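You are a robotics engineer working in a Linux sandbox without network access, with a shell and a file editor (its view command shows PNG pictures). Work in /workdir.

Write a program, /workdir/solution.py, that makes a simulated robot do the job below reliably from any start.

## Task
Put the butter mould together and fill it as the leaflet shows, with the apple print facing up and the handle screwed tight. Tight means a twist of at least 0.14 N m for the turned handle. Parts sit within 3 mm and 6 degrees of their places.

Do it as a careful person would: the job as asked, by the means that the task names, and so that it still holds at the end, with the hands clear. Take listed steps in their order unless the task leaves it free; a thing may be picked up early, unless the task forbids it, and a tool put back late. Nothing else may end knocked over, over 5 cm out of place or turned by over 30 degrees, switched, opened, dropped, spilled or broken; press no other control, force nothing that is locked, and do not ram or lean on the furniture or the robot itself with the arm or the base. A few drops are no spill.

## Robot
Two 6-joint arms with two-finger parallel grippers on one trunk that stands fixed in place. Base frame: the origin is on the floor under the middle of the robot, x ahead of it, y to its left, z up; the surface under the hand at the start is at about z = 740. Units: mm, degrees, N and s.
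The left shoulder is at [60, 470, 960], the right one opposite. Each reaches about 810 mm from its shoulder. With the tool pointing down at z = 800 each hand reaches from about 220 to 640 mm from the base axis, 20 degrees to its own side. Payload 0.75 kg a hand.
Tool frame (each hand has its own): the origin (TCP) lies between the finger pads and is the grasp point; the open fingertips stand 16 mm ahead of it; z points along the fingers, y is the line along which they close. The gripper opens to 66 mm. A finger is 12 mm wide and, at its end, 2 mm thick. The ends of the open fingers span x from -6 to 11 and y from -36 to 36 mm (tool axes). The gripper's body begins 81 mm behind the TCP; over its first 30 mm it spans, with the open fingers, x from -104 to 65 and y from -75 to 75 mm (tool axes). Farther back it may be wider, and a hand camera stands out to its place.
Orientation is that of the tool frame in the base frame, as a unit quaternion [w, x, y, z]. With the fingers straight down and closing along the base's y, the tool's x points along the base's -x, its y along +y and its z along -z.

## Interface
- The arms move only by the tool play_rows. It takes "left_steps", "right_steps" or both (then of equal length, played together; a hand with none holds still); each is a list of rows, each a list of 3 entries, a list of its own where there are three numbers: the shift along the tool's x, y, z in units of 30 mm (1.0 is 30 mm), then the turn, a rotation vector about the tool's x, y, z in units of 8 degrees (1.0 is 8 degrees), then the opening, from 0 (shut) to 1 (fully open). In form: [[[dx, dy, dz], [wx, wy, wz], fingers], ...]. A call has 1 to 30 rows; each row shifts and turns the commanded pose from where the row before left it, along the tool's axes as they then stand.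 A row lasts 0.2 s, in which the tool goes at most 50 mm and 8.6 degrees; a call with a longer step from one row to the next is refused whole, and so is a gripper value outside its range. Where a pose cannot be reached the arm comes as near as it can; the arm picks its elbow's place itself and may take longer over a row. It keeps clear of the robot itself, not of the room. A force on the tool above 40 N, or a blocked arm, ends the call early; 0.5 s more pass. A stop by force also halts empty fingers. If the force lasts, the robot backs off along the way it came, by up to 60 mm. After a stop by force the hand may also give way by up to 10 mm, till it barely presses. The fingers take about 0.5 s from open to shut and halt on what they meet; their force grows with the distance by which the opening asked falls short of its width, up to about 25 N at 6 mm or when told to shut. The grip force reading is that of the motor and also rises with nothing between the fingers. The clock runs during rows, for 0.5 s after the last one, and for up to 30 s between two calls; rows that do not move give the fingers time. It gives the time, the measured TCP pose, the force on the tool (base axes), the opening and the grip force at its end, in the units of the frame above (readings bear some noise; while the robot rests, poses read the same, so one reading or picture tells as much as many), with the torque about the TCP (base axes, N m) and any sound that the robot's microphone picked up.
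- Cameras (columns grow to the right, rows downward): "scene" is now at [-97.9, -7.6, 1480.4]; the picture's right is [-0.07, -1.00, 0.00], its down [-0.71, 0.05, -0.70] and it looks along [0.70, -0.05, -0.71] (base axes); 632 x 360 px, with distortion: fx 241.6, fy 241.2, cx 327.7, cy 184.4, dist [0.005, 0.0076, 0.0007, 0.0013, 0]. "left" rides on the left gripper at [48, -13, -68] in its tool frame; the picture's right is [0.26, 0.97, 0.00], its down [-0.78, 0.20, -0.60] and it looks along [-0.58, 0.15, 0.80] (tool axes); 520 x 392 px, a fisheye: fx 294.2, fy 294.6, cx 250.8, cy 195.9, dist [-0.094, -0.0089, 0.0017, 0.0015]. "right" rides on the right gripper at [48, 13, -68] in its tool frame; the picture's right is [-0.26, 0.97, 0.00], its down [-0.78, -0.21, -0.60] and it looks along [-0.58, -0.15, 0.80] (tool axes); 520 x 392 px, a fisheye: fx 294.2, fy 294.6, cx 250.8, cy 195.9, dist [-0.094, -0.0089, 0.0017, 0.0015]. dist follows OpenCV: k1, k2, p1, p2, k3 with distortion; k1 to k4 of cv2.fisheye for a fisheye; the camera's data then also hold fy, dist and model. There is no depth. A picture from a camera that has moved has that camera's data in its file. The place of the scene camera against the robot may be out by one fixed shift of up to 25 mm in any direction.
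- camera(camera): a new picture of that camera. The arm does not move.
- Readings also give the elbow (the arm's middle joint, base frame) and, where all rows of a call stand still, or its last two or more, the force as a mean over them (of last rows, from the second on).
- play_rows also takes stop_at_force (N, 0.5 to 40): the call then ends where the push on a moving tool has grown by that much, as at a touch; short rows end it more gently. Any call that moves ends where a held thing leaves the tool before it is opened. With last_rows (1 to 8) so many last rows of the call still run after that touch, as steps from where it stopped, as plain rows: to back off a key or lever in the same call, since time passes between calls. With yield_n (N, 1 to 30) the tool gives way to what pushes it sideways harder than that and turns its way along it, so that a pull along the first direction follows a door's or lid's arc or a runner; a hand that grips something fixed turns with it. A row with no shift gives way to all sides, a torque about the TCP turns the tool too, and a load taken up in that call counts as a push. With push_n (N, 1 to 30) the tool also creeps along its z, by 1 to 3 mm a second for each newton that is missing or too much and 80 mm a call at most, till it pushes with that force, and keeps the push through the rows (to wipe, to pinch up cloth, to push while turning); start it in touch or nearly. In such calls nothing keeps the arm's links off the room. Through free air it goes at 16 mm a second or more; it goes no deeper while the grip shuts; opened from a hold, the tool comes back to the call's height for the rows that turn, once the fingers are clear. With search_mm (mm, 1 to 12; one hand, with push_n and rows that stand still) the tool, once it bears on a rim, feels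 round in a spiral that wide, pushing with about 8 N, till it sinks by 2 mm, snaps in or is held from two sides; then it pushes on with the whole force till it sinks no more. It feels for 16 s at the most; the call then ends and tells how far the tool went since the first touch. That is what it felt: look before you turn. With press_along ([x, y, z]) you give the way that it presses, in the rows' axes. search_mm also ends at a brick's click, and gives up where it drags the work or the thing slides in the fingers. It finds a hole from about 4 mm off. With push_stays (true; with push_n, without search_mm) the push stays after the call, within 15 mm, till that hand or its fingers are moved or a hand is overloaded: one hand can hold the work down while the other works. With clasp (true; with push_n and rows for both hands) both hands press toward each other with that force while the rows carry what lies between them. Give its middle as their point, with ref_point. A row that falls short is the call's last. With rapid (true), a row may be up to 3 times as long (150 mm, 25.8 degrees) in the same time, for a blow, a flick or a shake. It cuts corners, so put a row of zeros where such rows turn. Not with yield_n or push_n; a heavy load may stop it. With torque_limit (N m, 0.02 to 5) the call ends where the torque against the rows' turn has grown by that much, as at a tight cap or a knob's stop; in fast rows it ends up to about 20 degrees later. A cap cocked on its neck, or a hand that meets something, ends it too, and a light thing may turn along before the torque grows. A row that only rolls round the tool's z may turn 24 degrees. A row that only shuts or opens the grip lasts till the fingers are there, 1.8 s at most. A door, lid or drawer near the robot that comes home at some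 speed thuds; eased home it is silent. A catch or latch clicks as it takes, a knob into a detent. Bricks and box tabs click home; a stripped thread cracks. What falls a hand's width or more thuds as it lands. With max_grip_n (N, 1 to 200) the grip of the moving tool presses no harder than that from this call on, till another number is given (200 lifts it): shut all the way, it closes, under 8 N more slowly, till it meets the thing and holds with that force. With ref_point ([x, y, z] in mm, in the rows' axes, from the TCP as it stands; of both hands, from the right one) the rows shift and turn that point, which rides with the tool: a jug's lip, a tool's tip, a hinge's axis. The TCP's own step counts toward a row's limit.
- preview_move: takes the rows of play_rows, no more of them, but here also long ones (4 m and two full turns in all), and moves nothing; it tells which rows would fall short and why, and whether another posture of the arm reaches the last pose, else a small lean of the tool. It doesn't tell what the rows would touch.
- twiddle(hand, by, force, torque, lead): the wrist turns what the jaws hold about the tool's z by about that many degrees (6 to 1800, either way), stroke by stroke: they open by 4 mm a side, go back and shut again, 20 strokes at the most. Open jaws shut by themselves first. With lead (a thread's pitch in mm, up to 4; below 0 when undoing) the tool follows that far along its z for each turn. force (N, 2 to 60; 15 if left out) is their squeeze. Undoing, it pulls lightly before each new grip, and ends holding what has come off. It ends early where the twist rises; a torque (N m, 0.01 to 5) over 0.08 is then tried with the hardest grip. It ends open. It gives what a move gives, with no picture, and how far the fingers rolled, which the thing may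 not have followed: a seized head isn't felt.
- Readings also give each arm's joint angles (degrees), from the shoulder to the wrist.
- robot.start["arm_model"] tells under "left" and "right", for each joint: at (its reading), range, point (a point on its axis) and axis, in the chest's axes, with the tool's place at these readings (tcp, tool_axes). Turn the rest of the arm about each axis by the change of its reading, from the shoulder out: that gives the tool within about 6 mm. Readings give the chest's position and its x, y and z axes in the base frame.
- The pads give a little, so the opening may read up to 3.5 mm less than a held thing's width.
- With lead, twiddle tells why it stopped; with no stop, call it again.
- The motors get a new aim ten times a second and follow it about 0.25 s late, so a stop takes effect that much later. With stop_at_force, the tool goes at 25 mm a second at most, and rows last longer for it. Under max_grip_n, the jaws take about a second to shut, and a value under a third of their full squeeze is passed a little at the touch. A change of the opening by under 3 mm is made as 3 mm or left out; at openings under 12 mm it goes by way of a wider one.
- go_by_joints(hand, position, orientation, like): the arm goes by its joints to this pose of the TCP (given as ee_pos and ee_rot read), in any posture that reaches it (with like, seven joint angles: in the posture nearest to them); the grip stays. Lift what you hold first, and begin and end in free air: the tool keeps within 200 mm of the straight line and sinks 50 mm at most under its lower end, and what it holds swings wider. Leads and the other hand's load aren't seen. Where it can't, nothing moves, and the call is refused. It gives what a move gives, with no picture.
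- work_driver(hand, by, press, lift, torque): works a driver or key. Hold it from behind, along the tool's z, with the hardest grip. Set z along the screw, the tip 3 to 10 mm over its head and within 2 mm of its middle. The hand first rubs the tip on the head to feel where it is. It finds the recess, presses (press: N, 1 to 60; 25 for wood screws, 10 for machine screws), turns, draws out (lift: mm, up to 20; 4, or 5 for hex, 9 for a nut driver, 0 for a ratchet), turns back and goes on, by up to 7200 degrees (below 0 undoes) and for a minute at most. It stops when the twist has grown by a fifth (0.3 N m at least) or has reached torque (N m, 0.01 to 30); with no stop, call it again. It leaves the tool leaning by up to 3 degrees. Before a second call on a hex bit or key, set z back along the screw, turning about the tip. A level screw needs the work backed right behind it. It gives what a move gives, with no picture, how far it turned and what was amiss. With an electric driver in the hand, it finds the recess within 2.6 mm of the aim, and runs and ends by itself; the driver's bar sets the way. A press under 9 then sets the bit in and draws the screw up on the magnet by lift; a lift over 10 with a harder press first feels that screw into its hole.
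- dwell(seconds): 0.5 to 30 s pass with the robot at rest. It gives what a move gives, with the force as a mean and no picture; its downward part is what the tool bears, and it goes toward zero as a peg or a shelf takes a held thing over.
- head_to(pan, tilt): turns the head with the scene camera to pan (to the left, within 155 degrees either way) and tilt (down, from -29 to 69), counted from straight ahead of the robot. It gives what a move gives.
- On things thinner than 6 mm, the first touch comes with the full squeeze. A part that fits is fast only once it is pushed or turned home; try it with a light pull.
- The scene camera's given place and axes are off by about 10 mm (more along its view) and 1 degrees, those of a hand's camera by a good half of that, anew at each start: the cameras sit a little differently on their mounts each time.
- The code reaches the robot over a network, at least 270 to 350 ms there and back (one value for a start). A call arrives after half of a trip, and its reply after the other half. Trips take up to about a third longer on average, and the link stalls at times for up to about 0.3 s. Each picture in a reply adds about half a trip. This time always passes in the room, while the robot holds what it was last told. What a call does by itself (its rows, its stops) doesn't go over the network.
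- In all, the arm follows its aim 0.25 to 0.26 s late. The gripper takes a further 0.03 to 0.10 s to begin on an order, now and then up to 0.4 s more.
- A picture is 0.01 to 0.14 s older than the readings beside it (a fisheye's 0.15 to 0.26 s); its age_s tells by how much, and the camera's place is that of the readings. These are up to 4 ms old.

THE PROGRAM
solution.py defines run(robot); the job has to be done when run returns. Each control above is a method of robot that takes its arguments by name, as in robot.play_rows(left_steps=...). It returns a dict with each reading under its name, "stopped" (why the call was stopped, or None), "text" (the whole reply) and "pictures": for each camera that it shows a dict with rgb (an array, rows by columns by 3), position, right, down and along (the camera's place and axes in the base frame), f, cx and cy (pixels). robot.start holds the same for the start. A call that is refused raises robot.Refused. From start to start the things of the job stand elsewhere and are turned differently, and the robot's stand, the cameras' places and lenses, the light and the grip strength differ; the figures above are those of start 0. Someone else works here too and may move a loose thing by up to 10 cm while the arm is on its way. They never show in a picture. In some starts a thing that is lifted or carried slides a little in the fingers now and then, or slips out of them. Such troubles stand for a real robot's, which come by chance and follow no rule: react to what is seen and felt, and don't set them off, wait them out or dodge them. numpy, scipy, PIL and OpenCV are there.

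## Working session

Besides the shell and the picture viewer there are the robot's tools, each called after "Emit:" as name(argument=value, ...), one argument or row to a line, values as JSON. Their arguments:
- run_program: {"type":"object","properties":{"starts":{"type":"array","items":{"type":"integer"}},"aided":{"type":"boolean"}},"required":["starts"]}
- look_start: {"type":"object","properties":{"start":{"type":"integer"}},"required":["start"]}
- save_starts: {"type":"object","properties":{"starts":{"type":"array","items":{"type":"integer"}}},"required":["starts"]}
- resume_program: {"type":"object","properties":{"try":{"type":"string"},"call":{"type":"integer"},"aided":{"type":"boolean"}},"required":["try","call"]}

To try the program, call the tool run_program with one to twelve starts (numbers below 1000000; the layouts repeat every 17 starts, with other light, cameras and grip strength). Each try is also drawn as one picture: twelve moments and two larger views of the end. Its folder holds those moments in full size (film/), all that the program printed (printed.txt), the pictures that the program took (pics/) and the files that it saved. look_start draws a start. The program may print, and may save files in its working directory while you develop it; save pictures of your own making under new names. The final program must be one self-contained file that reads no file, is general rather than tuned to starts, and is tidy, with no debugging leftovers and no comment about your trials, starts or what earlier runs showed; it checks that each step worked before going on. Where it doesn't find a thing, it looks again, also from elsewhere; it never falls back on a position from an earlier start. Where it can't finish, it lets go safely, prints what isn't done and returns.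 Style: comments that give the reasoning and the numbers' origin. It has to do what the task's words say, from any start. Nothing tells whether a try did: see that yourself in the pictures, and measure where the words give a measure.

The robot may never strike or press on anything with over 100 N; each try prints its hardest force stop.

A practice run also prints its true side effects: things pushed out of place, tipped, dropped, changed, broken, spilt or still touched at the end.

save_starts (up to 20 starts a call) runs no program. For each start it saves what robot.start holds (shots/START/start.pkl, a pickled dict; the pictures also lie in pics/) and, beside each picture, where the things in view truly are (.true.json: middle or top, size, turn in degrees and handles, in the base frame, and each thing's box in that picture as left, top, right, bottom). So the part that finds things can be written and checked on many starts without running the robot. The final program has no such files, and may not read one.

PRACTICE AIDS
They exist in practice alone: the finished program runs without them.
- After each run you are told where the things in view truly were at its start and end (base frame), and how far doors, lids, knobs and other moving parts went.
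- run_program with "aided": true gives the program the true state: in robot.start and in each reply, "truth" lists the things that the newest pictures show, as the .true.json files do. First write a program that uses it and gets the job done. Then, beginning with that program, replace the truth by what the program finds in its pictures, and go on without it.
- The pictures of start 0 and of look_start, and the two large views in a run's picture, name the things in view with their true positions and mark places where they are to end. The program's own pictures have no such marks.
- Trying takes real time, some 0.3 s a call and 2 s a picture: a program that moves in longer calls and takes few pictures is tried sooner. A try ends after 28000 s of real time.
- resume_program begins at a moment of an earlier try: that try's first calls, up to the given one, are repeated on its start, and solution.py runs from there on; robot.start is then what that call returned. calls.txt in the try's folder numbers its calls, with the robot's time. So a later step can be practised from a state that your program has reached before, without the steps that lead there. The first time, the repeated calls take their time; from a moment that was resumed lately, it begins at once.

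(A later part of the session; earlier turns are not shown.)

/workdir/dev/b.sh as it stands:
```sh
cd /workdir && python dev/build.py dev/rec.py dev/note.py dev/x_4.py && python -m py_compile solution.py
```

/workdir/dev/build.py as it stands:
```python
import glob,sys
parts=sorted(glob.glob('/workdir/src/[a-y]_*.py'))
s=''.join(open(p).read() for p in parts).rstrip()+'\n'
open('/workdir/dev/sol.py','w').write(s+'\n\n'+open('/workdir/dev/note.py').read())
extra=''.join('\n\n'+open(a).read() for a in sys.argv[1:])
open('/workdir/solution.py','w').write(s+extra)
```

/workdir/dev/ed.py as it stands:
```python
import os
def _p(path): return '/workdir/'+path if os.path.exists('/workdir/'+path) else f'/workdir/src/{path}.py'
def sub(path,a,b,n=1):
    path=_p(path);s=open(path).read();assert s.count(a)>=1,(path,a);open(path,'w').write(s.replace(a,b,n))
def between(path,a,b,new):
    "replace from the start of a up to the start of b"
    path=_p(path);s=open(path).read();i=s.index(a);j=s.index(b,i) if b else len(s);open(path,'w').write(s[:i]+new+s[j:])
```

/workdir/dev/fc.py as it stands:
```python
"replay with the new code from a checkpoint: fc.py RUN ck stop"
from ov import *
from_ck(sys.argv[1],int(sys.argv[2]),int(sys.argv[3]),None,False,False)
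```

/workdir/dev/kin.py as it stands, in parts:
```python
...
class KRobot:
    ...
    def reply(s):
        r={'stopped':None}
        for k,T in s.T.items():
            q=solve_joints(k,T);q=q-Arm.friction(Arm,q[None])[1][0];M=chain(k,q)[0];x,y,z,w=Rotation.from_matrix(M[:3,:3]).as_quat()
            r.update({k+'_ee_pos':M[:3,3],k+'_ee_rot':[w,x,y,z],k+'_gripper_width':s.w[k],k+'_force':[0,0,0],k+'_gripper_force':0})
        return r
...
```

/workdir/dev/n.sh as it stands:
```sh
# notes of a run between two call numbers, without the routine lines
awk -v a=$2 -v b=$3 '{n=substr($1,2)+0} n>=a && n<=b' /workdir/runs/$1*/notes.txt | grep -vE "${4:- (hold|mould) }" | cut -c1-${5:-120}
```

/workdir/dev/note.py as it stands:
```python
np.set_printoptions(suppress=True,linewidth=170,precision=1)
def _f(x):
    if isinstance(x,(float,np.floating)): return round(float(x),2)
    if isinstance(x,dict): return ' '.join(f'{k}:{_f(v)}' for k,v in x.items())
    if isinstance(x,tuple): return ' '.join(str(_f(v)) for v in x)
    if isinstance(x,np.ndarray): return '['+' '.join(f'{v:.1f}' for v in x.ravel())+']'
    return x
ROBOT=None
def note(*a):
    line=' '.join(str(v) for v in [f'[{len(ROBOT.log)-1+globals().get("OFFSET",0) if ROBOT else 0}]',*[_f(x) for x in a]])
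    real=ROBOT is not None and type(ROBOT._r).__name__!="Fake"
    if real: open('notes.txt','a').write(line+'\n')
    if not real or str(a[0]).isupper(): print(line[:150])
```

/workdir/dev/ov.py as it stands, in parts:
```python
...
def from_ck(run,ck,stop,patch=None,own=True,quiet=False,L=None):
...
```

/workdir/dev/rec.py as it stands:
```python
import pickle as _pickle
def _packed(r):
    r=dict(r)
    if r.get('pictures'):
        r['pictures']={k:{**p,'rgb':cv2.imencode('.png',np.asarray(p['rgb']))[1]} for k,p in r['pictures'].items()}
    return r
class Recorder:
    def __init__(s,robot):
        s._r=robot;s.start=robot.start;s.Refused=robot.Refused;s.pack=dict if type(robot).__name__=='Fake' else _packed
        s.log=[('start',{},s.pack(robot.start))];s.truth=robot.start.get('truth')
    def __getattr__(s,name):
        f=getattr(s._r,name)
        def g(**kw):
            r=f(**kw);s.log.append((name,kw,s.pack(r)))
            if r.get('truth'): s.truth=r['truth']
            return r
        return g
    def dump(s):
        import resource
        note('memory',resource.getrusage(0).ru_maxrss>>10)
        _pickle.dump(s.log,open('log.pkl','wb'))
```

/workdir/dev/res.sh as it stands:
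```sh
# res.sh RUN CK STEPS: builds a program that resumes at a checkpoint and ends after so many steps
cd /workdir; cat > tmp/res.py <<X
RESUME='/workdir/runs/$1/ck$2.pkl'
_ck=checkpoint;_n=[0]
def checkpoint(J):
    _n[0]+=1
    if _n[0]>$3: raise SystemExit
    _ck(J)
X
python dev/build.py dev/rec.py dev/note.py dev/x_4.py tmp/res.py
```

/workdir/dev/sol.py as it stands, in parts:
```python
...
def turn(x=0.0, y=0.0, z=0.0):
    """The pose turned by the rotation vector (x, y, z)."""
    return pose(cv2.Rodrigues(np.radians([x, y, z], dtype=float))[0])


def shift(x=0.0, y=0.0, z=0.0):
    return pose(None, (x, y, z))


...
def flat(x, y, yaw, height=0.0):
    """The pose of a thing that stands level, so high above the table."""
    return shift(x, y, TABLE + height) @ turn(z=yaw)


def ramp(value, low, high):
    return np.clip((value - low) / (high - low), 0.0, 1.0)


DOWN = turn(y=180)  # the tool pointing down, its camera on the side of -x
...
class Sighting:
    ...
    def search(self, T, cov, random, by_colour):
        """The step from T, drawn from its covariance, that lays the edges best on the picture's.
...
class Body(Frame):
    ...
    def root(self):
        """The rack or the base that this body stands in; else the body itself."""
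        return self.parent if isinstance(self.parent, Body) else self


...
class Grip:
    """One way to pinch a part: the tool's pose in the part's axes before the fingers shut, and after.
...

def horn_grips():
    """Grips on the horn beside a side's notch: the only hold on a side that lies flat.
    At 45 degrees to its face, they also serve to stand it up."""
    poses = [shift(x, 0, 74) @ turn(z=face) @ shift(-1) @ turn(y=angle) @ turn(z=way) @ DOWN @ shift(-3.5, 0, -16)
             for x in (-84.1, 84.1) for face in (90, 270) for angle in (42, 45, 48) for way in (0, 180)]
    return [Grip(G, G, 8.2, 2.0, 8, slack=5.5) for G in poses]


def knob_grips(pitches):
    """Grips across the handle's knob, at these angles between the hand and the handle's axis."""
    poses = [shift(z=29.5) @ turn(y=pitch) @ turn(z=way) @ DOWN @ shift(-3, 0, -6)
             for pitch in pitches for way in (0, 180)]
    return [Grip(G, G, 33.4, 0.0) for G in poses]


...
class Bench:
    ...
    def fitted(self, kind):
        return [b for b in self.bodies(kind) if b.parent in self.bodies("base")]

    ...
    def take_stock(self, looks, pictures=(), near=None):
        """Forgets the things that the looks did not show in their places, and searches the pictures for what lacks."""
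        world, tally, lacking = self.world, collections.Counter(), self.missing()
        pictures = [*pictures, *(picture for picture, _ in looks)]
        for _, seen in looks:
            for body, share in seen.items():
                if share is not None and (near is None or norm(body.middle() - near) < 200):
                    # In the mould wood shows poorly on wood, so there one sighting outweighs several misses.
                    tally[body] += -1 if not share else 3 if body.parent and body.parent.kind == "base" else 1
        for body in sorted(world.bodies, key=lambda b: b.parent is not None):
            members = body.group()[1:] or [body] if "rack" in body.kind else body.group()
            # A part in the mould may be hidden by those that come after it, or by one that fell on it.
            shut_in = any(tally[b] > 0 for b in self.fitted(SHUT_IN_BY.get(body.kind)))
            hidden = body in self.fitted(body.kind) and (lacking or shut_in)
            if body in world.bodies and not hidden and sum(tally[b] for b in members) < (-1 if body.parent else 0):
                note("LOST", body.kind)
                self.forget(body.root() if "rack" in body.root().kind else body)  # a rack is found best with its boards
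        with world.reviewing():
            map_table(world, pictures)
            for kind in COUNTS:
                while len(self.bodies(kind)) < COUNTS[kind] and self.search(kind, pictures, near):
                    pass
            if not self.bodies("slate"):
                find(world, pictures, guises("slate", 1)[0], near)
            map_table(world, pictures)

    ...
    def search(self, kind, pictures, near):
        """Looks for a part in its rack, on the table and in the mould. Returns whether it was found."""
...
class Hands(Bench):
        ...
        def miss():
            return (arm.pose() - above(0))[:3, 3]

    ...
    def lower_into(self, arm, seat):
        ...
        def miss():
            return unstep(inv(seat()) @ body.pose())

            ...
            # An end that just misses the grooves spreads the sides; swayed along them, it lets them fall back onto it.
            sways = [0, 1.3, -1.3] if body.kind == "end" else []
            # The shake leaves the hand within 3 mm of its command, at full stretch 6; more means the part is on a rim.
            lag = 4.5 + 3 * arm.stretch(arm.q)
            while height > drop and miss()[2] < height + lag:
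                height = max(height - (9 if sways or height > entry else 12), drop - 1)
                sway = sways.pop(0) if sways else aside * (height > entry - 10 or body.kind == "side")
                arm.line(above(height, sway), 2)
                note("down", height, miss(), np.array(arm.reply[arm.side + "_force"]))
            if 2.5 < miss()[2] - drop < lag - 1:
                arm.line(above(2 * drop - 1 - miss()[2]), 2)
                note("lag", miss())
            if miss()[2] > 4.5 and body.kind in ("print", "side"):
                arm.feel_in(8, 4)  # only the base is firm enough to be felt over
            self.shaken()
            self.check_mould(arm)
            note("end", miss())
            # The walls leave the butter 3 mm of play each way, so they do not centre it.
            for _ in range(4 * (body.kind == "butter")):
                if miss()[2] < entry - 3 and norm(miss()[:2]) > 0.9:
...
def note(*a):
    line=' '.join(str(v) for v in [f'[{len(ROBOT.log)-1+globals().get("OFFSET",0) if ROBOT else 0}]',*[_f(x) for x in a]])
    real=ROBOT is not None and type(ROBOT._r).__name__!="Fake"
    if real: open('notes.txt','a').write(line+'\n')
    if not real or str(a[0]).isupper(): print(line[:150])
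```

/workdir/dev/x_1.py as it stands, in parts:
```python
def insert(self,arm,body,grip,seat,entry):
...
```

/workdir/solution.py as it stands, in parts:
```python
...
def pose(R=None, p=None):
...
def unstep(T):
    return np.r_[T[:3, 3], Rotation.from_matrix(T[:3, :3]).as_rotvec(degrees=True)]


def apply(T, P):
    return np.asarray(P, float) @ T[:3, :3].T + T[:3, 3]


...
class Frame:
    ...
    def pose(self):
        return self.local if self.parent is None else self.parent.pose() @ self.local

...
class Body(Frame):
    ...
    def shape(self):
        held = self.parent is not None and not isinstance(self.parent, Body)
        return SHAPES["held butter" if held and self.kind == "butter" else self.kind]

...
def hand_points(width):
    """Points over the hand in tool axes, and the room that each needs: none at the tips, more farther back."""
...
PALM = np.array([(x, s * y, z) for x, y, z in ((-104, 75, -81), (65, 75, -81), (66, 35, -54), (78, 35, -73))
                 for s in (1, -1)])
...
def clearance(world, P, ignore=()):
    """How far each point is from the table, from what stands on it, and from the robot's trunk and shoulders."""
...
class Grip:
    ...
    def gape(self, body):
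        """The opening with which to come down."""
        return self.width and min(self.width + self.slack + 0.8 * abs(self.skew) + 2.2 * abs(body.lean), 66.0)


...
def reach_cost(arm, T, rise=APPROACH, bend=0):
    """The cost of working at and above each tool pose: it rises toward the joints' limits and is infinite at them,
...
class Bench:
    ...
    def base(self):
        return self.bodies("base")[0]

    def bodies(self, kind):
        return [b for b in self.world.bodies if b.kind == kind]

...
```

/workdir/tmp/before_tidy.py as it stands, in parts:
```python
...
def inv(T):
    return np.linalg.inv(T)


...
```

```bash
cd /workdir/dev; sh n.sh 049_start164 150 372 "XXX" 140 | grep -vE "tumble" | head -150
```

```text
[151] hold 0.87 [0.7 -0.1 0.9 0.2 -0.0 -0.0]
[151] mould [('base', 0.78), ('print', 0.67)]
[151] hover [0.4 0.2 27.9 -0.1 -0.1 -0.1]
[152] down 18 [-2.3 1.3 21.8 0.4 0.3 -0.2] [4.8 -8.0 0.1]
[153] down 6 [-1.5 0.9 7.3 0.3 0.2 -0.1] [1.5 -1.3 -1.7]
[154] down -1 [-2.1 2.1 7.4 0.5 0.5 -0.1] [-6.9 10.8 1.5]
[155] feel : it sank and bears again, or is held from [-2.0, 2.1, -9.7]
[156] hold 0.87 [1.0 -0.3 2.9 -0.2 -0.3 -0.1]
[156] mould [('base', 0.89), ('print', 0.95)]
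[156] end [0.9 -0.1 -0.0 -0.2 0.0 0.2]
[159] seated side 0.9 [0.6 -0.2 0.2 0.1 0.2 0.2] [0]
[159] plan side 0.17 left [-20.9 0.0 65.2 0.0 170.0 0.0] 0
[161] confirm side 0.92 [0.5 -1.0 0.5 -0.2 -0.1 -0.2]
[166] confirm side 0.96 [-0.2 0.1 -0.2 0.0 -0.0 0.0]
[168] at grip [-0.6 -0.1 -0.6 0.1 -0.0 0.1]
[169] gripped 11.2 25.0
[171] hold 0.85 [-0.1 -0.2 -0.0 -0.5 -0.1 0.1]
[174] hold 0.83 [-0.1 -0.2 -0.1 -0.4 -0.2 0.1]
[174] mould [('base', 0.87), ('side', 0.89), ('print', 0.99)]
[174] wait [5.1 -0.5 55.0 -0.3 -0.9 -0.1]
[178] hold 0.87 [-0.1 -0.2 -0.2 -0.4 -0.2 0.0]
[178] mould [('base', 0.87), ('side', 0.89), ('print', 0.97)]
[178] hover [-0.1 -0.5 32.4 -0.0 -0.0 -0.5]
[182] hold 0.86 [-0.1 -0.2 -0.1 -0.4 -0.1 -0.0]
[182] mould [('base', 0.77), ('side', 0.88), ('print', 0.0)]
[182] hover [-0.1 -0.4 26.3 -0.2 -0.1 0.0]
[183] down 18 [0.4 0.2 20.0 0.0 -0.2 0.0] [-3.4 10.3 -2.9]
[184] down 6 [1.6 -0.6 9.9 -0.3 -0.3 0.0] [-5.5 12.0 -1.4]
[185] down -1 [3.1 -2.5 9.5 -0.6 -0.7 -0.0] [3.0 -5.7 3.8]
[186] feel : it sank and bears again, or is held from [-0.8, 1.5, -9.4]
[187] hold 0.71 [0.1 0.1 0.7 -0.1 -0.6 0.0]
[187] mould [('base', 0.98), ('side', 0.93), ('print', 0.95)]
[187] end [1.0 -1.8 -0.1 -0.8 -0.2 0.0]
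[190] seated side 0.86 [0.2 -0.2 0.4 -0.2 -0.5 0.1] [0, 0]
[190] plan end 2.66 right [0.0 7.0 66.6 110.4 -110.4 29.6] -15
[194] confirm end 0.89 [5.2 -2.6 2.1 -0.4 0.2 -0.1]
[197] confirm end 0.84 [-1.2 1.6 -0.1 -0.0 -0.1 -0.0]
[199] at grip [-0.4 0.4 0.3 -0.1 0.1 -0.2]
[206] gripped 9.0 25.1
[208] hold 0.85 [1.1 0.0 -1.5 -0.7 0.4 -0.3]
[210] hold 0.79 [2.8 -0.2 -2.2 -0.1 1.4 -0.5]
[210] mould [('base', 0.91), ('side', 0.78), ('print', 1.0)]
[210] wait [4.3 7.1 82.0 1.3 0.3 -0.9]
[214] hold 0.9 [2.7 -0.2 -3.0 -0.1 2.1 -0.5]
[214] mould [('base', 0.79), ('side', 0.83), ('print', 1.0)]
[214] hover [0.8 0.7 76.4 0.9 0.1 0.1]
[217] hold 0.86 [2.9 -0.1 -3.2 -0.0 1.9 -0.5]
[217] mould [('base', 0.94), ('side', 0.8), ('print', 0.98)]
[217] hover [-0.1 -0.8 69.8 -0.2 0.1 -0.0]
[218] down 62 [-0.2 -1.4 67.5 -0.6 0.3 -0.3] [1.5 0.3 2.0]
[219] down 53 [-0.8 0.6 57.1 -0.1 0.2 -0.5] [-2.6 -2.9 1.0]
[220] down 44 [-4.8 2.5 47.9 -0.2 0.3 -0.4] [0.8 -0.7 3.4]
[221] down 32 [-4.2 4.1 33.6 0.2 0.1 -0.4] [-3.7 -5.8 1.3]
[222] down 20 [-3.4 3.8 21.6 0.3 0.2 -0.1] [-3.4 -3.9 0.8]
[223] down 15 [-2.7 1.7 16.6 0.0 0.2 -0.1] [4.6 2.7 -0.3]
[224] hold 0.0 [2.9 -0.1 -3.2 -0.0 1.8 -0.5]
[224] TROUBLE the end is not seen in the hand
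[228] hold 0.0 [2.9 -0.1 -3.2 -0.0 1.8 -0.5]
[232] set down [-3.0 -3.1 1.9 -0.7 0.3 -0.3]
[235] confirm end 0.8 [0.4 1.9 0.4 0.0 0.0 0.5]
[241] plan end 0.66 right [-0.0 -1.5 62.1 113.4 113.4 -25.1] 0
[243] confirm end 0.7 [-0.3 0.1 -0.3 0.0 -0.1 -0.3]
[246] confirm end 0.74 [0.1 -0.7 0.4 -0.0 -0.1 -0.1]
[250] at grip [1.4 -0.5 0.9 0.1 -0.1 0.1]
[251] gripped 9.0 25.6
[254] hold 0.84 [-6.9 0.3 -16.5 -0.3 1.8 -0.7]
[256] hold 0.83 [-7.8 0.4 -16.4 -0.2 2.5 -0.8]
[256] mould [('base', 0.98), ('side', 0.0), ('side', 0.86), ('print', 0.96)]
[256] wait [2.8 -1.0 88.7 -1.1 -0.2 -0.1]
[260] hold 0.83 [-7.8 0.4 -16.4 -0.2 2.6 -0.9]
[260] mould [('base', 0.97), ('side', 0.0), ('side', 0.9), ('print', 0.96)]
[260] hover [-1.3 -1.1 76.9 -0.3 0.1 -0.4]
[262] hold 0.81 [-7.8 0.5 -16.5 -0.1 2.6 -0.9]
[262] mould [('base', 0.92), ('side', 0.0), ('side', 0.87), ('print', 0.95)]
[262] hover [0.0 0.0 71.1 -0.1 0.1 -0.0]
[263] down 62 [-0.3 -0.5 62.2 -0.1 0.1 -0.1] [1.4 3.0 -0.4]
[264] down 53 [0.7 -0.2 53.7 -0.2 0.1 0.1] [2.0 5.1 0.9]
[265] down 44 [-1.0 -0.4 46.3 -0.2 0.0 -0.2] [-0.7 -1.0 0.4]
[266] down 32 [-1.6 -0.1 33.1 -0.2 0.0 -0.4] [2.0 2.4 -0.4]
[267] down 20 [-0.9 1.0 21.3 -0.2 0.0 -0.1] [0.6 0.4 -1.2]
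[268] down 15 [-0.5 0.2 16.3 -0.1 -0.1 0.1] [3.2 5.5 0.4]
[269] hold 0.75 [-6.7 0.4 -16.7 0.3 0.6 -1.0]
[269] mould [('base', 0.83), ('side', 0.0), ('side', 0.81), ('print', 0.95)]
[269] end [0.4 2.0 16.2 1.8 -0.5 -0.0]
[272] seated end 0.67 [0.6 1.5 0.2 -0.1 -0.4 0.3] [0, 0]
[272] plan end 0.21 right [-0.0 -4.6 59.8 -119.3 -119.3 -15.7] 0
[274] confirm end 0.81 [-0.9 1.0 0.9 0.1 -0.3 -1.0]
[278] confirm end 0.87 [-0.2 -0.2 0.1 0.1 0.3 -0.3]
[279] at grip [-0.6 0.1 -1.6 0.1 0.0 -0.3]
[280] gripped 9.0 25.2
[282] hold 0.82 [-0.5 0.1 -1.4 -0.1 -0.2 -0.5]
[284] hold 0.91 [0.9 0.1 -6.0 -0.0 -0.5 -0.5]
[284] mould [('base', 0.6), ('side', 0.0), ('side', 0.91), ('end', 0.79), ('print', 0.81)]
[284] wait [-2.3 0.3 85.2 0.1 0.1 -0.1]
[288] hold 0.77 [0.9 0.1 -5.9 -0.0 -0.5 -0.6]
[288] mould [('base', 0.59), ('side', 0.0), ('side', 0.87), ('end', 0.79), ('print', 0.85)]
[288] hover [1.2 0.5 75.6 0.1 -0.3 -0.2]
[293] hold 0.84 [0.9 0.1 -5.9 -0.0 -0.4 -0.6]
[293] mould [('base', 0.64), ('side', 0.57), ('side', 0.59), ('end', 0.0), ('print', 0.68)]
[293] hover [0.2 1.8 67.0 -0.8 0.7 -0.6]
[298] hold 0.86 [0.9 0.1 -5.7 0.0 -0.4 -0.6]
[298] mould [('base', 0.75), ('side', 0.0), ('end', 0.77), ('print', 0.0)]
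[298] hover [-0.2 12.5 72.5 0.2 -0.2 0.1]
[300] hold 0.79 [0.8 0.1 -5.7 0.0 -0.0 -0.6]
[300] mould [('base', 0.74), ('side', 0.0), ('end', 0.71), ('print', 0.0)]
[300] hover [-0.3 -1.3 71.0 -0.5 0.1 -0.1]
[301] down 62 [0.4 2.8 67.9 0.7 -0.3 -0.2] [-0.3 -0.8 1.5]
[302] down 53 [0.6 3.6 58.4 0.8 -0.3 -0.1] [3.1 3.1 1.0]
[303] down 44 [0.0 6.0 53.5 1.2 -0.7 0.0] [6.0 8.1 4.9]
[304] hold 0.0 [0.8 0.1 -5.7 0.0 -0.0 -0.6]
[304] TROUBLE the end is not seen in the hand
[308] hold 0.82 [-3.3 0.3 -3.2 -0.0 22.2 -0.5]
[312] set down [-1.7 -0.2 1.1 0.5 0.3 0.5]
[315] confirm end 0.8 [0.5 -0.0 1.0 0.0 0.0 0.6]
[321] LOST side
[321] find in side long rack 0.0
[321] find in side long rack 0.0
[321] find in side long rack 0.0
[321] find in side long rack 0.0
[321] find in side long rack 0.0
[321] find in side long rack 0.0
[321] find ['side'] 0.81 [299.7 53.3 763.5]
[321] STRAIGHTEN right
[323] confirm side 0.81 [-2.4 5.7 -0.6 1.0 -0.2 -0.7]
[325] confirm side 0.77 [-0.4 0.1 0.1 0.0 -0.0 0.0]
[327] at grip [-0.7 1.1 -1.6 -0.2 -0.2 -0.0]
[338] plan side inf None
[338] nearer side inf inf carry None
[369] find in side long rack 0.0
[369] find in side long rack 0.0
[369] find in side long rack 0.0
[369] find in side long rack 0.0
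[369] find in side long rack 0.0
[369] find in side long rack 0.0
[369] find ['side'] 0.86 [299.8 54.3 763.7]
[369] TROUBLE the side is out of reach
```

```bash
cd /workdir/dev && python ov.py 049_start164 208,217,224,228,235,246,254,269,272 0.85 2>&1 | tail -3
```

```text
(no output)
```

View /workdir/tmp/a.png

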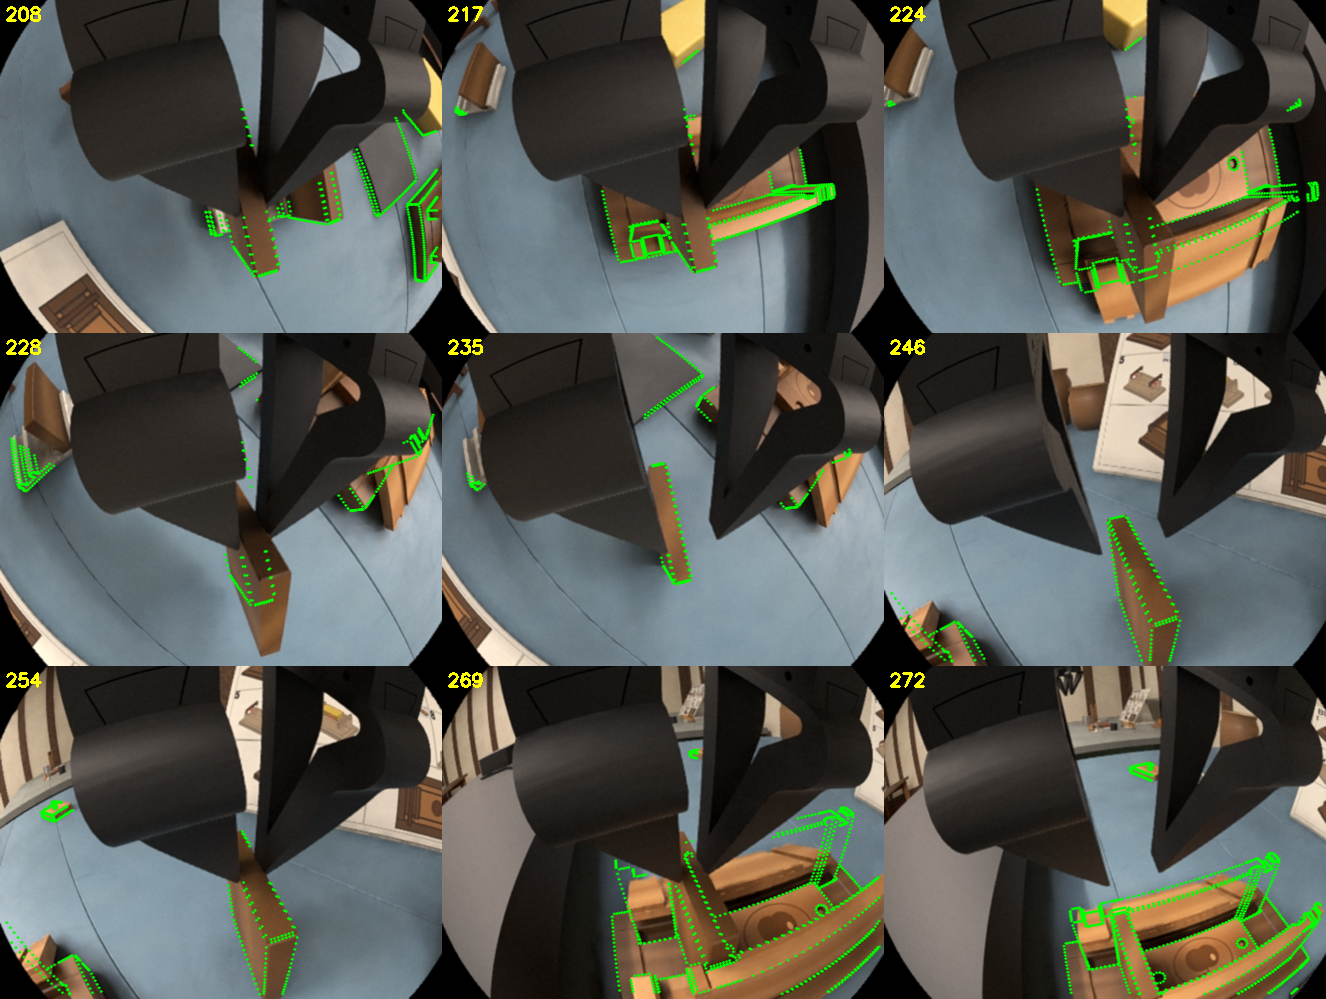

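```bash
cd /workdir/dev && cat > es.py <<'E'
"statistics of the ends' descents"
import glob,re,os,sys,numpy as np
np.set_printoptions(suppress=True,precision=1,linewidth=200)
rows=[]
for d in sorted(glob.glob('/workdir/runs/0*')):
    if int(d.split('/')[-1][:3])<int(sys.argv[1]) or not os.path.exists(d+'/notes.txt'): continue
    L=open(d+'/notes.txt').read().split('\n')
    vec=lambda l:np.array([float(x) for x in re.search(r'\] .*?\[([-\d. ]+)\]',l)[1].split()])
    for i,l in enumerate(L):
        if ' down 62 ' in l:
            j=i
            while ' down ' in L[j] or ' lag ' in L[j]: j+=1
            D=[(int(float(x.split()[2])),vec(x)) for x in L[i:j] if ' down ' in x]
            h0=vec([x for x in L[:i] if ' hold ' in x][-1]);hov=vec([x for x in L[:i] if ' hover ' in x][-1])
            plan=[x for x in L[:i] if ' plan end' in x][-1]
            h1=[x for x in L[j:j+2] if ' hold ' in x];sw=vec(h1[0])-h0 if h1 else np.zeros(6)
            out=[x.split('] ',1)[1] for x in L[j:j+12] if re.search('seated|TROUBLE|AGAIN',x)][:1]
            out=out[0] if out else '?'
            ok=out.startswith('seated') and out.endswith('[0, 0]')
            rows.append((d.split('/')[-1],l.split()[0],ok,np.array([v[2]-h for h,v in D]),np.array([v[0] for h,v in D]),np.array([v[1] for h,v in D]),hov,sw,out,plan))
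print(len(rows),sum(r[2] for r in rows))
for r in rows:
    if not r[2] or abs(r[7][4])>2.5 or r[3][0]>4.5: print(r[0][:12],r[1],'lag',r[3][:4],'x',r[4][:4],'y',r[5][:4],'hov',r[6][:3],'sw%.1f'%r[7][4],r[8][:9],r[8][-7:],r[9].split()[-1])
good=[r for r in rows if r[2] and len(r[3])>3]
for k,n in((3,'lag'),(4,'x'),(5,'y')): print(n,*[np.percentile([r[k][:4] for r in good],p,axis=0) for p in(2,50,98)])
E
python es.py 41
```

```text
92 84
042_start77 [567] lag [0.8 1.8 0.3 1. ] x [-0.5 -0.1 -0.5  0.2] y [0.3 1.4 1.5 1.9] hov [-0.4 -0.  70.1] sw0.1 seated en  [0, 9] 0
043_start62 [202] lag [5.8 4.4 5.6 4.6] x [1.3 2.4 2.  3.7] y [-1.5 -1.7  1.3  1.8] hov [-0.5 -1.2 69.8] sw0.0 TROUBLE t he hand -15
043_start76 [246] lag [0.3 0.4 2.1 1.1] x [-1.3 -0.5 -1.1 -0.2] y [-1.1 -0.3 -1.6  0.1] hov [-1.1 -0.3 70.8] sw0.0 seated en  [9, 0] 0
043_start81 [293] lag [-0.8 -0.5  0.1  0. ] x [-0.5  0.2 -1.8 -1. ] y [ 0.1  0.6  1.2 -0.4] hov [ 0.1  1.  71.2] sw6.2 AGAIN end .3 0.1] 0
047_start147 [267] lag [5.3 2.1 5.4 3.2] x [-1.   0.5 -0.9 -0.3] y [1.3 0.6 2.8 1. ] hov [-0.9  0.7 70. ] sw-0.1 AGAIN end 5 -0.3] 0
047_start153 [301] lag [2.7 4.1 3.  2.2] x [-0.1  0.6 -0.4 -0.3] y [-0.6 -1.4  0.5 -0.1] hov [-0.3 -0.3 70. ] sw-0.2 seated en  [0, 9] 0
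049_start164 [218] lag [5.5 4.1 3.9 1.6] x [-0.2 -0.8 -4.8 -4.2] y [-1.4  0.6  2.5  4.1] hov [-0.1 -0.8 69.8] sw-0.1 TROUBLE t he hand -15
049_start164 [301] lag [5.9 5.4 9.5] x [0.4 0.6 0. ] y [2.8 3.6 6. ] hov [-0.3 -1.3 71. ] sw0.0 TROUBLE t he hand 0
lag [-1.8 -2.7 -1.2 -1. ] [0.7 0.7 0.6 0.7] [4.1 3.4 3.6 3.1]
x [-1.2 -0.4 -1.7 -1.5] [-0.2  0.5 -0.6 -0.2] [1.1 1.7 0.3 1.3]
y [-1.4 -1.9 -2.2 -1.3] [-0.1 -0.2  0.2  0.1] [2.3 1.5 1.8 1.9]
```

```bash
cd /workdir/dev && python ov.py 049_start164 237,239,241,256,284,319 0.85 2>&1 | tail -3; cat ov.py | head -40
```

```text
"overlays at given calls, replayed from the checkpoint before each: ov.py RUN calls [zoom] [new]"
import sys,re;sys.path.insert(0,'/workdir/dev')
from replay import *
def from_ck(run,ck,stop,patch=None,own=True,quiet=False,L=None):
    d=glob.glob(f'/workdir/runs/{run}*')[0];L=L or load(run)
    src=open(d+'/solution.py' if own else '/workdir/solution.py').read()
    G={};exec(compile(src,'solution.py','exec'),G)
    off=int(re.search(r"RESUME='.*ck(\d+)",open(d+'/solution.py').read()+"RESUME='ck0")[1])
    G['RESUME']=f'{d}/ck{ck}.pkl' if ck else None;F=Fake(L[ck-off:],stop-ck);G['F']=F
    G['Recorder'].dump=lambda s:None
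    if quiet: G['note']=lambda *a:None
    P0=G['Picture'].__init__;G['PICS']={}
    def pinit(s,*a,**k): P0(s,*a,**k);s.index=F.i+ck-1;G['PICS']={**dict(list(G['PICS'].items())[-3:]),s.index:s}
    G['Picture'].__init__=pinit
    if patch: patch(G)
    try: G['run'](F)
    except Done: pass
    return G
def cks(run): return sorted(int(p.split('ck')[-1][:-4]) for p in glob.glob(glob.glob(f'/workdir/runs/{run}*')[0]+'/ck*.pkl'))
if __name__=='__main__':
    run=sys.argv[1];want=[int(a) for a in sys.argv[2].split(',')];z=float(sys.argv[3]) if len(sys.argv)>3 else 1.2;ims=[];L=load(run)
    def patch(G):
        def draw(w):
            if G['PICS']:
                p=G['PICS'][max(G['PICS'])]
                if p.index in mine and not hasattr(p,'done'):
                    p.done=1;im=overlay(w,p,z,mask=False);cv2.putText(im,str(p.index),(5,20),0,.6,(0,255,255),2);ims.append(im)
        p0=G['Arm'].call;G['Arm'].call=lambda s,*a,**k:(draw(s.world),p0(s,*a,**k))[1]
    groups={}
    for w in want: groups.setdefault(max([0]+[c for c in cks(run) if c<w]),[]).append(w)
    for ck,mine in groups.items(): from_ck(run,ck,max(mine)+2,patch,'new' not in sys.argv,'v' not in sys.argv,L)
    montage(ims,min(len(ims),2 if z>0.9 else 3))
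```

View /workdir/tmp/a.png

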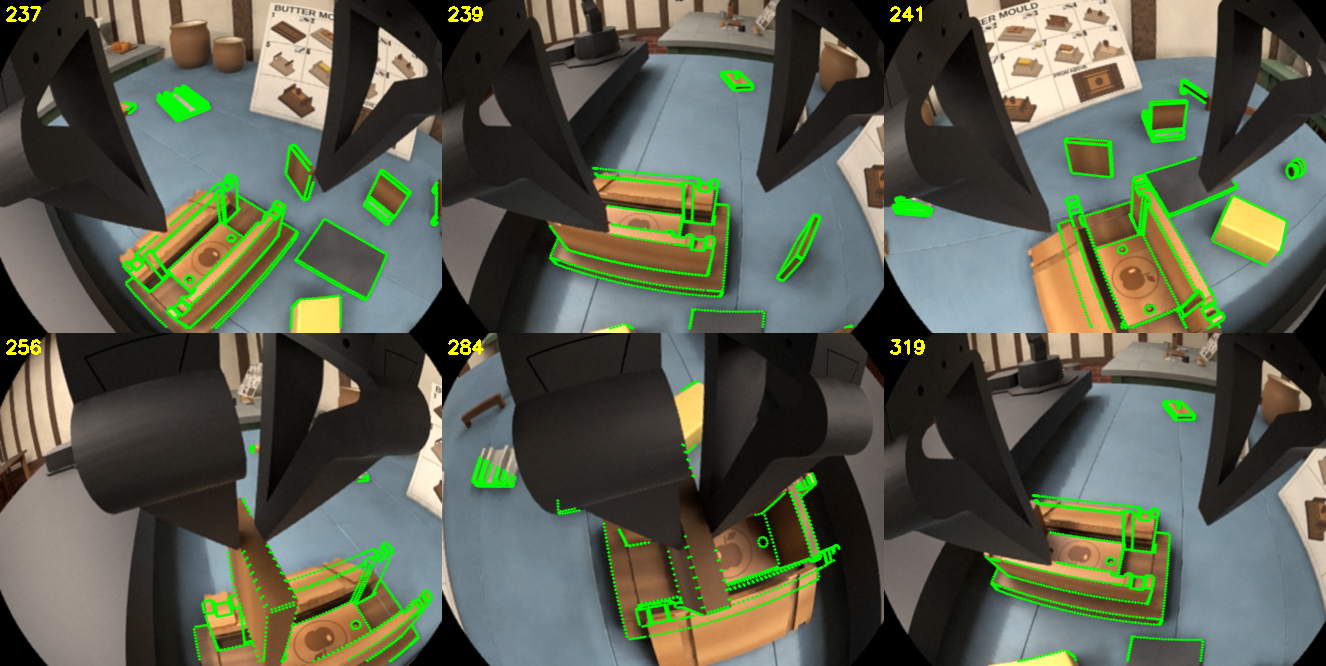

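```bash
cd /workdir/dev && cat > ms.py <<'E'
import glob,re,os,sys,collections,numpy as np
n=collections.Counter();z=collections.Counter();low=collections.defaultdict(list)
for d in sorted(glob.glob('/workdir/runs/0*')):
    if int(d.split('/')[-1][:3])<43 or not os.path.exists(d+'/notes.txt'): continue
    run=[];held=None
    for l in open(d+'/notes.txt'):
        m=re.search(r'\] plan (\w+)',l)
        if m: held=m[1]
        if '] mould ' not in l: continue
        M=eval(l.split('mould ')[1])
        for k,s in M: n[k,held]+=1;z[k,held]+=s==0
        if any(k=='side' and s==0 for k,s in M): run.append(l.split()[0]+held)
    if run: print(d.split('/')[-1],*run)
for k in sorted(n): print(k,z[k],n[k],end='; ')
E
python ms.py; cat > /tmp/q.py <<'E'
import sys;sys.path.insert(0,'/workdir/dev')
from ov import *
def patch(G):
    t0=G['Bench'].take_stock
    def ts(s,looks,*a,**k):
        for p,seen in looks: print(p.index,[(b.kind,b.lean,v and round(v,2)) for b,v in seen.items() if b.root().kind=='base'])
        t0(s,looks,*a,**k)
    G['Bench'].take_stock=ts
from_ck('049_start164',190,243,patch,True,True)
E
python /tmp/q.py
```

```text
043_start66 [416]end [419]end
043_start74 [293]clamp
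045_start142 [224]end
045_start94 [246]end
045_start98 [269]end
045_start99 [203]end [206]end [208]end
047_start145 [252]end
047_start149 [269]end
047_start150 [195]end [200]end [205]end [212]end
047_start155 [346]clamp [350]clamp [353]clamp
049_start164 [256]end [260]end [262]end [269]end [284]end [288]end [298]end [300]end
('base', 'butter') 0 140; ('base', 'clamp') 0 378; ('base', 'end') 0 354; ('base', 'handle') 0 164; ('base', 'press') 0 63; ('base', 'print') 0 175; ('base', 'side') 0 436; ('butter', 'handle') 0 18; ('butter', 'press') 0 1; ('clamp', 'butter') 1 331; ('clamp', 'clamp') 3 194; ('clamp', 'handle') 3 306; ('clamp', 'press') 0 285; ('end', 'butter') 4 155; ('end', 'clamp') 7 738; ('end', 'end') 7 186; ('end', 'handle') 14 211; ('end', 'press') 2 108; ('press', 'handle') 8 173; ('print', 'butter') 0 13; ('print', 'clamp') 11 369; ('print', 'end') 15 356; ('print', 'handle') 0 27; ('print', 'press') 0 7; ('print', 'side') 6 468; ('side', 'butter') 0 328; ('side', 'clamp') 4 761; ('side', 'end') 22 670; ('side', 'handle') 0 330; ('side', 'press') 0 289; ('side', 'side') 0 249; 237 [('side', 0, 0.0), ('side', 0, np.float64(0.91)), ('base', 0, np.float64(0.88)), ('print', 0, np.float64(0.96))]
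239 [('base', 0, np.float64(0.92)), ('side', 0, 0.0), ('side', 0, np.float64(0.94)), ('print', 0, np.float64(0.94))]
241 [('base', 0, np.float64(0.68)), ('side', 0, np.float64(0.59)), ('side', 0, np.float64(0.78)), ('print', 0, np.float64(0.62))]
```

```bash
cd /workdir/dev && python - <<'E'
from ed import *
between('g_plan','def horn_grips():','def knob_grips','''def horn_grips():
    """Grips on the horn beside a side's notch: the only hold on a side that lies flat. At 45 degrees to its face,
    they also serve to stand it up. One whose foot lies on the base is met more steeply, clear of the notch's floor."""
    grips = []
    for x, face, angle, way in itertools.product((-84.1, 84.1), (90, 270), (42, 45, 48, 54, 60, 66), (0, 180)):
        steep = max(angle - 48, 0) / 15
        place = shift(x, 0, 74 + steep) @ turn(z=face) @ shift(-1)
        G = place @ turn(y=angle) @ turn(z=way) @ DOWN @ shift(-3.5, 0, -16)
        grips.append(Grip(G, G, 8.2, 2.0 + steep, 8, slack=5.5))
    return grips


''')
sub('h_job','''                    # In the mould wood shows poorly on wood, so there one sighting outweighs several misses.
                    tally[body] += -1 if not share else 3 if body.parent and body.parent.kind == "base" else 1
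''','''                    # In the mould wood shows poorly on wood, so there one sighting outweighs several misses.
                    # A side shows well; a poor fit may be that of one which has toppled outward.
                    worth = 3 * ramp(share, 0.55, 0.75) if body.kind == "side" else 3
                    tally[body] += -1 if not share else worth if body in self.fitted(body.kind) else 1
''')
sub('h_job','''                note("down", height, miss(), np.array(arm.reply[arm.side + "_force"]))
''','''                note("down", height, miss(), np.array(arm.reply[arm.side + "_force"]))
                if body.kind == "end" and miss()[2] > entry + 0.5:
                    break  # pressed on a side's top, it would swing in the fingers and lever the side out of its slot
''')
E
sh b.sh; ls ../runs/049_start164/ck*; python fc.py 049_start164 338 341 2>&1 | tail
```

```text
../runs/049_start164/ck100.pkl
../runs/049_start164/ck127.pkl
../runs/049_start164/ck159.pkl
../runs/049_start164/ck190.pkl
../runs/049_start164/ck241.pkl
../runs/049_start164/ck272.pkl
../runs/049_start164/ck321.pkl
../runs/049_start164/ck338.pkl
../runs/049_start164/ck378.pkl
../runs/049_start164/ck417.pkl
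../runs/049_start164/ck456.pkl
../runs/049_start164/ck495.pkl
../runs/049_start164/ck535.pkl
../runs/049_start164/ck575.pkl
../runs/049_start164/ck60.pkl
../runs/049_start164/ck614.pkl
../runs/049_start164/ck654.pkl
../runs/049_start164/ck693.pkl
../runs/049_start164/ck80.pkl
[338] plan side inf None
[338] nearer side inf inf carry None
```

```bash
cd /workdir/dev && cat > lj.py <<'E'
"load a checkpoint's job with the current code: J,G=lj(run,ck)"
import sys;sys.path.insert(0,'/workdir/dev')
from replay import *
def lj(run,ck):
    G={};exec(compile(open('/workdir/solution.py').read(),'solution.py','exec'),G)
    return G['restore'](None,glob.glob(f'/workdir/runs/{run}*')[0]+f'/ck{ck}.pkl'),G
E
cat > /tmp/q.py <<'E'
import sys;sys.path.insert(0,'/workdir/dev')
from lj import *
J,G=lj('049_start164',338);globals().update({k:v for k,v in G.items() if not k.startswith('__')})
b=[b for b in J.bodies('side') if b.parent is None][0];print(unstep(b.pose()),unstep(inv(J.base.pose())@b.pose()),b.pose()[2])
print('low',apply(b.pose(),b.shape.points)[:,2].min())
for g in horn_grips():
    T=b.pose()@g.before
    if T[2,2]>0: continue
    P,need=hand_points(g.gape(b));P=apply(T,P);c=clearance(J.world,P)-need;i=c.argmin()
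    print(T[:3,3],'el %.0f'%np.degrees(np.arcsin(-T[2,2])),[round(float(reach_cost(a,T)),1) for a in J.arms],'palm %.0f'%((T[2,:3]@PALM.T).min()+T[2,3]-740),'room %.1f'%c.min(),hand_points(g.gape(b))[0][i],'z%.0f'%(P[i,2]-740))
E
python /tmp/q.py
```

```text
[ 299.8   19.3  780.2    0.8 -153.   -93.9] [  -3.1   42.8   40.    -0.1 -153.3  -93.9] [  0.    0.9  -0.5 780.2]
low 740.3436237185989
[382.9 100.4 753.3] el 15 [inf, inf] palm -43 room -49.1 [ 78.  35. -73.] z-43
[382.9 102.2 746.5] el 15 [inf, inf] palm -73 room -79.0 [-104.  -75.  -81.] z-73
[382.9 100.  754. ] el 18 [inf, inf] palm -38 room -43.5 [ 78.  35. -73.] z-38
[382.9 102.2 747.4] el 18 [inf, inf] palm -66 room -72.5 [-104.  -75.  -81.] z-66
[382.9  99.5 754.7] el 21 [inf, inf] palm -32 room -37.8 [ 78.  35. -73.] z-32
[382.9 102.  748.2] el 21 [inf, inf] palm -60 room -65.8 [-104.  -75.  -81.] z-60
[382.9  98.9 755.9] el 27 [inf, inf] palm -20 room -26.3 [ 78.  35. -73.] z-20
[382.9 102.1 749.7] el 27 [inf, inf] palm -46 room -52.1 [-104.  -75.  -81.] z-46
[383.   98.1 757. ] el 33 [inf, inf] palm -9 room -14.5 [ 78.  35. -73.] z-9
[382.9 101.9 751.2] el 33 [inf, inf] palm -32 room -37.9 [-104.  -75.  -81.] z-32
[383.   97.1 758. ] el 39 [inf, inf] palm 1 room -4.9 [ 66.  35. -54.] z1
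[382.9 101.6 752.5] el 39 [inf, inf] palm -17 room -23.2 [-104.  -75.  -81.] z-17
[214.7  98.4 753.5] el 15 [inf, inf] palm -43 room -48.8 [ 78.  35. -73.] z-43
[214.7 100.2 746.8] el 15 [inf, inf] palm -73 room -78.7 [-104.  -75.  -81.] z-73
[214.7  98.  754.3] el 18 [inf, inf] palm -37 room -43.3 [ 78.  35. -73.] z-37
[214.7 100.1 747.6] el 18 [inf, inf] palm -66 room -72.2 [-104.  -75.  -81.] z-66
[214.7  97.5 755. ] el 21 [inf, inf] palm -32 room -43.0 [  65.  -75. -130.] z1
[214.7 100.  748.5] el 21 [inf, inf] palm -60 room -65.5 [-104.  -75.  -81.] z-60
[214.8  96.8 756.2] el 27 [inf, inf] palm -20 room -43.0 [  65.  -75. -130.] z18
[214.7 100.  750. ] el 27 [inf, inf] palm -46 room -51.9 [-104.  -75.  -81.] z-46
[214.8  96.  757.3] el 33 [inf, inf] palm -9 room -42.9 [  65.  -75. -130.] z34
[214.7  99.9 751.4] el 33 [inf, inf] palm -32 room -43.3 [-104.   75. -130.] z-5
[214.8  95.1 758.3] el 39 [inf, inf] palm 1 room -42.9 [  65.  -75. -130.] z50
[214.7  99.5 752.8] el 39 [inf, inf] palm -17 room -43.3 [-104.   75. -130.] z14
```

```bash
cd /workdir/dev && python - <<'E'
from ed import *
sub('g_plan','(42, 45, 48, 54, 60, 66)','(42, 45, 48, 58, 68, 78)')
E
sh b.sh; python /tmp/q.py | grep -E "el (4|5)";  python fc.py 049_start164 338 341 2>&1 | tail
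```

```text
[383.   96.8 758.3] el 41 [inf, inf] palm 4 room -1.7 [ 66.  35. -54.] z4
[382.9 101.4 753. ] el 41 [inf, inf] palm -12 room -18.3 [-104.  -75.  -81.] z-12
[383.   95.  759.5] el 51 [0.1, inf] palm 20 room 1.0 [ -3.6 -11.6   9.4] z14
[382.9 100.4 755.1] el 51 [0.1, inf] palm 13 room 1.5 [-1.3 -8.8 16. ] z2
[214.8  94.8 758.5] el 41 [inf, inf] palm 4 room -42.8 [  65.  -75. -130.] z55
[214.7  99.4 753.3] el 41 [inf, inf] palm -12 room -43.3 [-104.   75. -130.] z20
[214.8  92.9 759.7] el 51 [inf, inf] palm 20 room -42.4 [ 65. -75. -81.] z42
[214.7  98.4 755.3] el 51 [inf, inf] palm 13 room -43.2 [-104.   75. -130.] z51
    ~~~~~~~~~~~~~~^^^^^^^^^^^^^^^^^
  File "solution.py", line 1891, in reach_for
    self.confirm(arm, body)
    ~~~~~~~~~~~~^^^^^^^^^^^
  File "solution.py", line 1847, in confirm
    picture = arm.picture()
  File "solution.py", line 1265, in picture
    picture = Picture(self.robot.camera(camera=self.side)["pictures"][self.side], self.gains, self)
                      ~~~~~~~~~~~~~~~~~~~~~~~~~~~~~~~~~~~~~~~~~~~~~~~^^^^^^^^^^^
KeyError: 'left'
```

```bash
cd /workdir/dev && sh res.sh 049_start164 338 30 && grep -c RESUME ../solution.py
```

```text
4
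```

Emit:
resume_program(
  try="049_start164",
  call=338,
  aided=false,
)

```text
start 164: the program ran to its end; ended at 2307 s after 347 calls; force stops 0; side effects: none; picture: runs/050_start164/film.png
truly, at the start (base frame, mm): mould base middle [449.0, 53.0, 756.0], turned -178.0 degrees; apple print board middle [451.0, 317.0, 746.0], turned 7.0 degrees; grooved side middle [564.0, 354.0, 786.0], turned -105.0 degrees; end board middle [567.0, -200.0, 781.0], turned 3.0 degrees; mould clamp middle [663.0, -327.0, 759.0], turned 95.0 degrees; grooved side middle [618.0, 340.0, 786.0], turned 75.0 degrees; end board middle [619.0, -197.0, 781.0], turned 3.0 degrees; mould clamp middle [566.0, -398.0, 759.0], turned -49.0 degrees; butter block middle [318.0, -191.0, 762.0], turned -145.0 degrees; pressing board middle [461.0, 495.0, 755.0], turned 108.0 degrees; turned handle middle [449.0, -62.0, 757.0], turned 72.0 degrees; long rack middle [591.0, 347.0, 750.0], turned -105.0 degrees; butter slate middle [445.0, -170.0, 743.0], turned -90.0 degrees
truly, at the end (base frame, mm): mould base middle [325.0, -24.0, 756.0], turned -180.0 degrees; grooved side middle [325.0, -59.0, 792.0], turned 0.0 degrees; end board middle [382.0, -23.0, 797.0], turned 0.0 degrees; mould clamp middle [251.0, -23.0, 824.0], turned 180.0 degrees; grooved side middle [325.0, 13.0, 792.0], turned 180.0 degrees; end board middle [268.0, -23.0, 797.0], turned 0.0 degrees; mould clamp middle [399.0, -23.0, 824.0], turned 0.0 degrees; pressing board middle [325.0, -23.0, 835.0], turned 178.0 degrees; turned handle middle [325.0, -23.0, 857.0], turned -167.0 degrees
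[491] TROUBLE stopped in row 11 (right hand): the held thing left the tool; the commanded pose is now the measured one
The mould is put together and filled, and its handle is tight.
```

```bash
cd /workdir/dev && sh b.sh; sh n.sh 050_start164 338 540 " (hold|mould|tumble|hover|wait|down|confirm) " 130 | head -70
```

```text
[338] plan side inf None
[338] nearer side inf 5.65 carry left [-111.4 9.3 106.7 -37.3 136.1 83.5] 0
[347] at grip [0.6 -0.1 0.6 0.0 0.2 0.1]
[348] gripped 7.4 24.7
[359] plan side 0.0 left [-20.5 0.0 64.0 0.0 180.0 0.0] 0
[369] at grip [0.4 0.3 2.1 -0.0 0.1 0.1]
[370] gripped 11.2 24.8
[389] feel : it sank and bears again, or is held from [-1.3, 1.4, -9.4]
[390] end [-0.2 0.5 -0.2 0.1 0.0 -0.2]
[393] seated side 0.87 [-0.0 0.7 -0.1 0.0 0.0 -0.0] [0, 0]
[393] plan end 0.03 right [-0.0 -3.9 60.1 -124.7 -124.7 -5.4] 0
[402] at grip [0.9 0.9 0.0 -0.2 -0.0 -0.0]
[403] gripped 9.0 24.6
[423] end [0.4 -1.5 15.8 -2.7 -0.2 -0.1]
[426] seated end 0.81 [0.4 -0.9 1.5 -0.2 0.1 -0.2] [0, 0]
[426] plan clamp 0.32 right [0.0 15.4 44.2 119.3 119.3 -15.7] 0
[436] at grip [-2.2 1.1 -2.6 -0.1 -0.2 0.2]
[437] gripped 9.0 24.7
[453] lag [-0.5 -2.2 1.3 -0.5 0.3 -0.1]
[454] end [0.1 -0.2 2.3 -0.6 0.1 -0.5]
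[457] seated clamp 0.79 [-0.1 0.9 0.4 -0.5 -0.5 -0.6] [0, 0]
[457] plan clamp 0.04 right [0.0 13.4 43.2 124.7 124.7 -5.4] 0
[463] at grip [1.0 0.1 0.4 -0.1 0.1 -0.1]
[464] gripped 9.0 25.2
[479] lag [-1.0 -2.1 2.3 -0.5 0.2 -0.3]
[480] end [-0.9 -1.5 2.3 0.8 0.1 -0.8]
[483] seated clamp 0.83 [-0.1 -0.1 -0.1 -0.2 -0.0 -0.3] [0, 0]
[483] plan butter 0.0 right [3.5 0.0 42.0 0.0 180.0 0.0] 0
[489] at grip [0.9 -0.5 -0.4 0.1 0.0 0.2]
[490] gripped 52.8 3.8
[491] TROUBLE stopped in row 11 (right hand): the held thing left the tool; the commanded pose is now the measured one
[500] find ['butter'] 0.92 [299.4 -193.1 761.3]
[506] plan butter 0.0 right [3.5 0.0 42.0 0.0 180.0 0.0] 0
[512] at grip [0.1 -0.5 -0.2 -0.0 -0.3 0.0]
[513] gripped 52.8 4.3
[528] end [0.4 1.2 28.8 -0.0 -0.0 -0.1]
[532] centred [-0.9 -1.3 28.4 -0.2 0.3 -0.2]
[535] centred [-0.2 -0.8 30.8 -0.3 0.1 -0.0]
[538] seated butter 0.88 [0.2 -0.8 -3.1 0.3 1.3 -0.1] [0, 0]
[538] plan press 0.02 left [4.4 0.0 20.6 -0.0 -175.0 -0.0] 0
```

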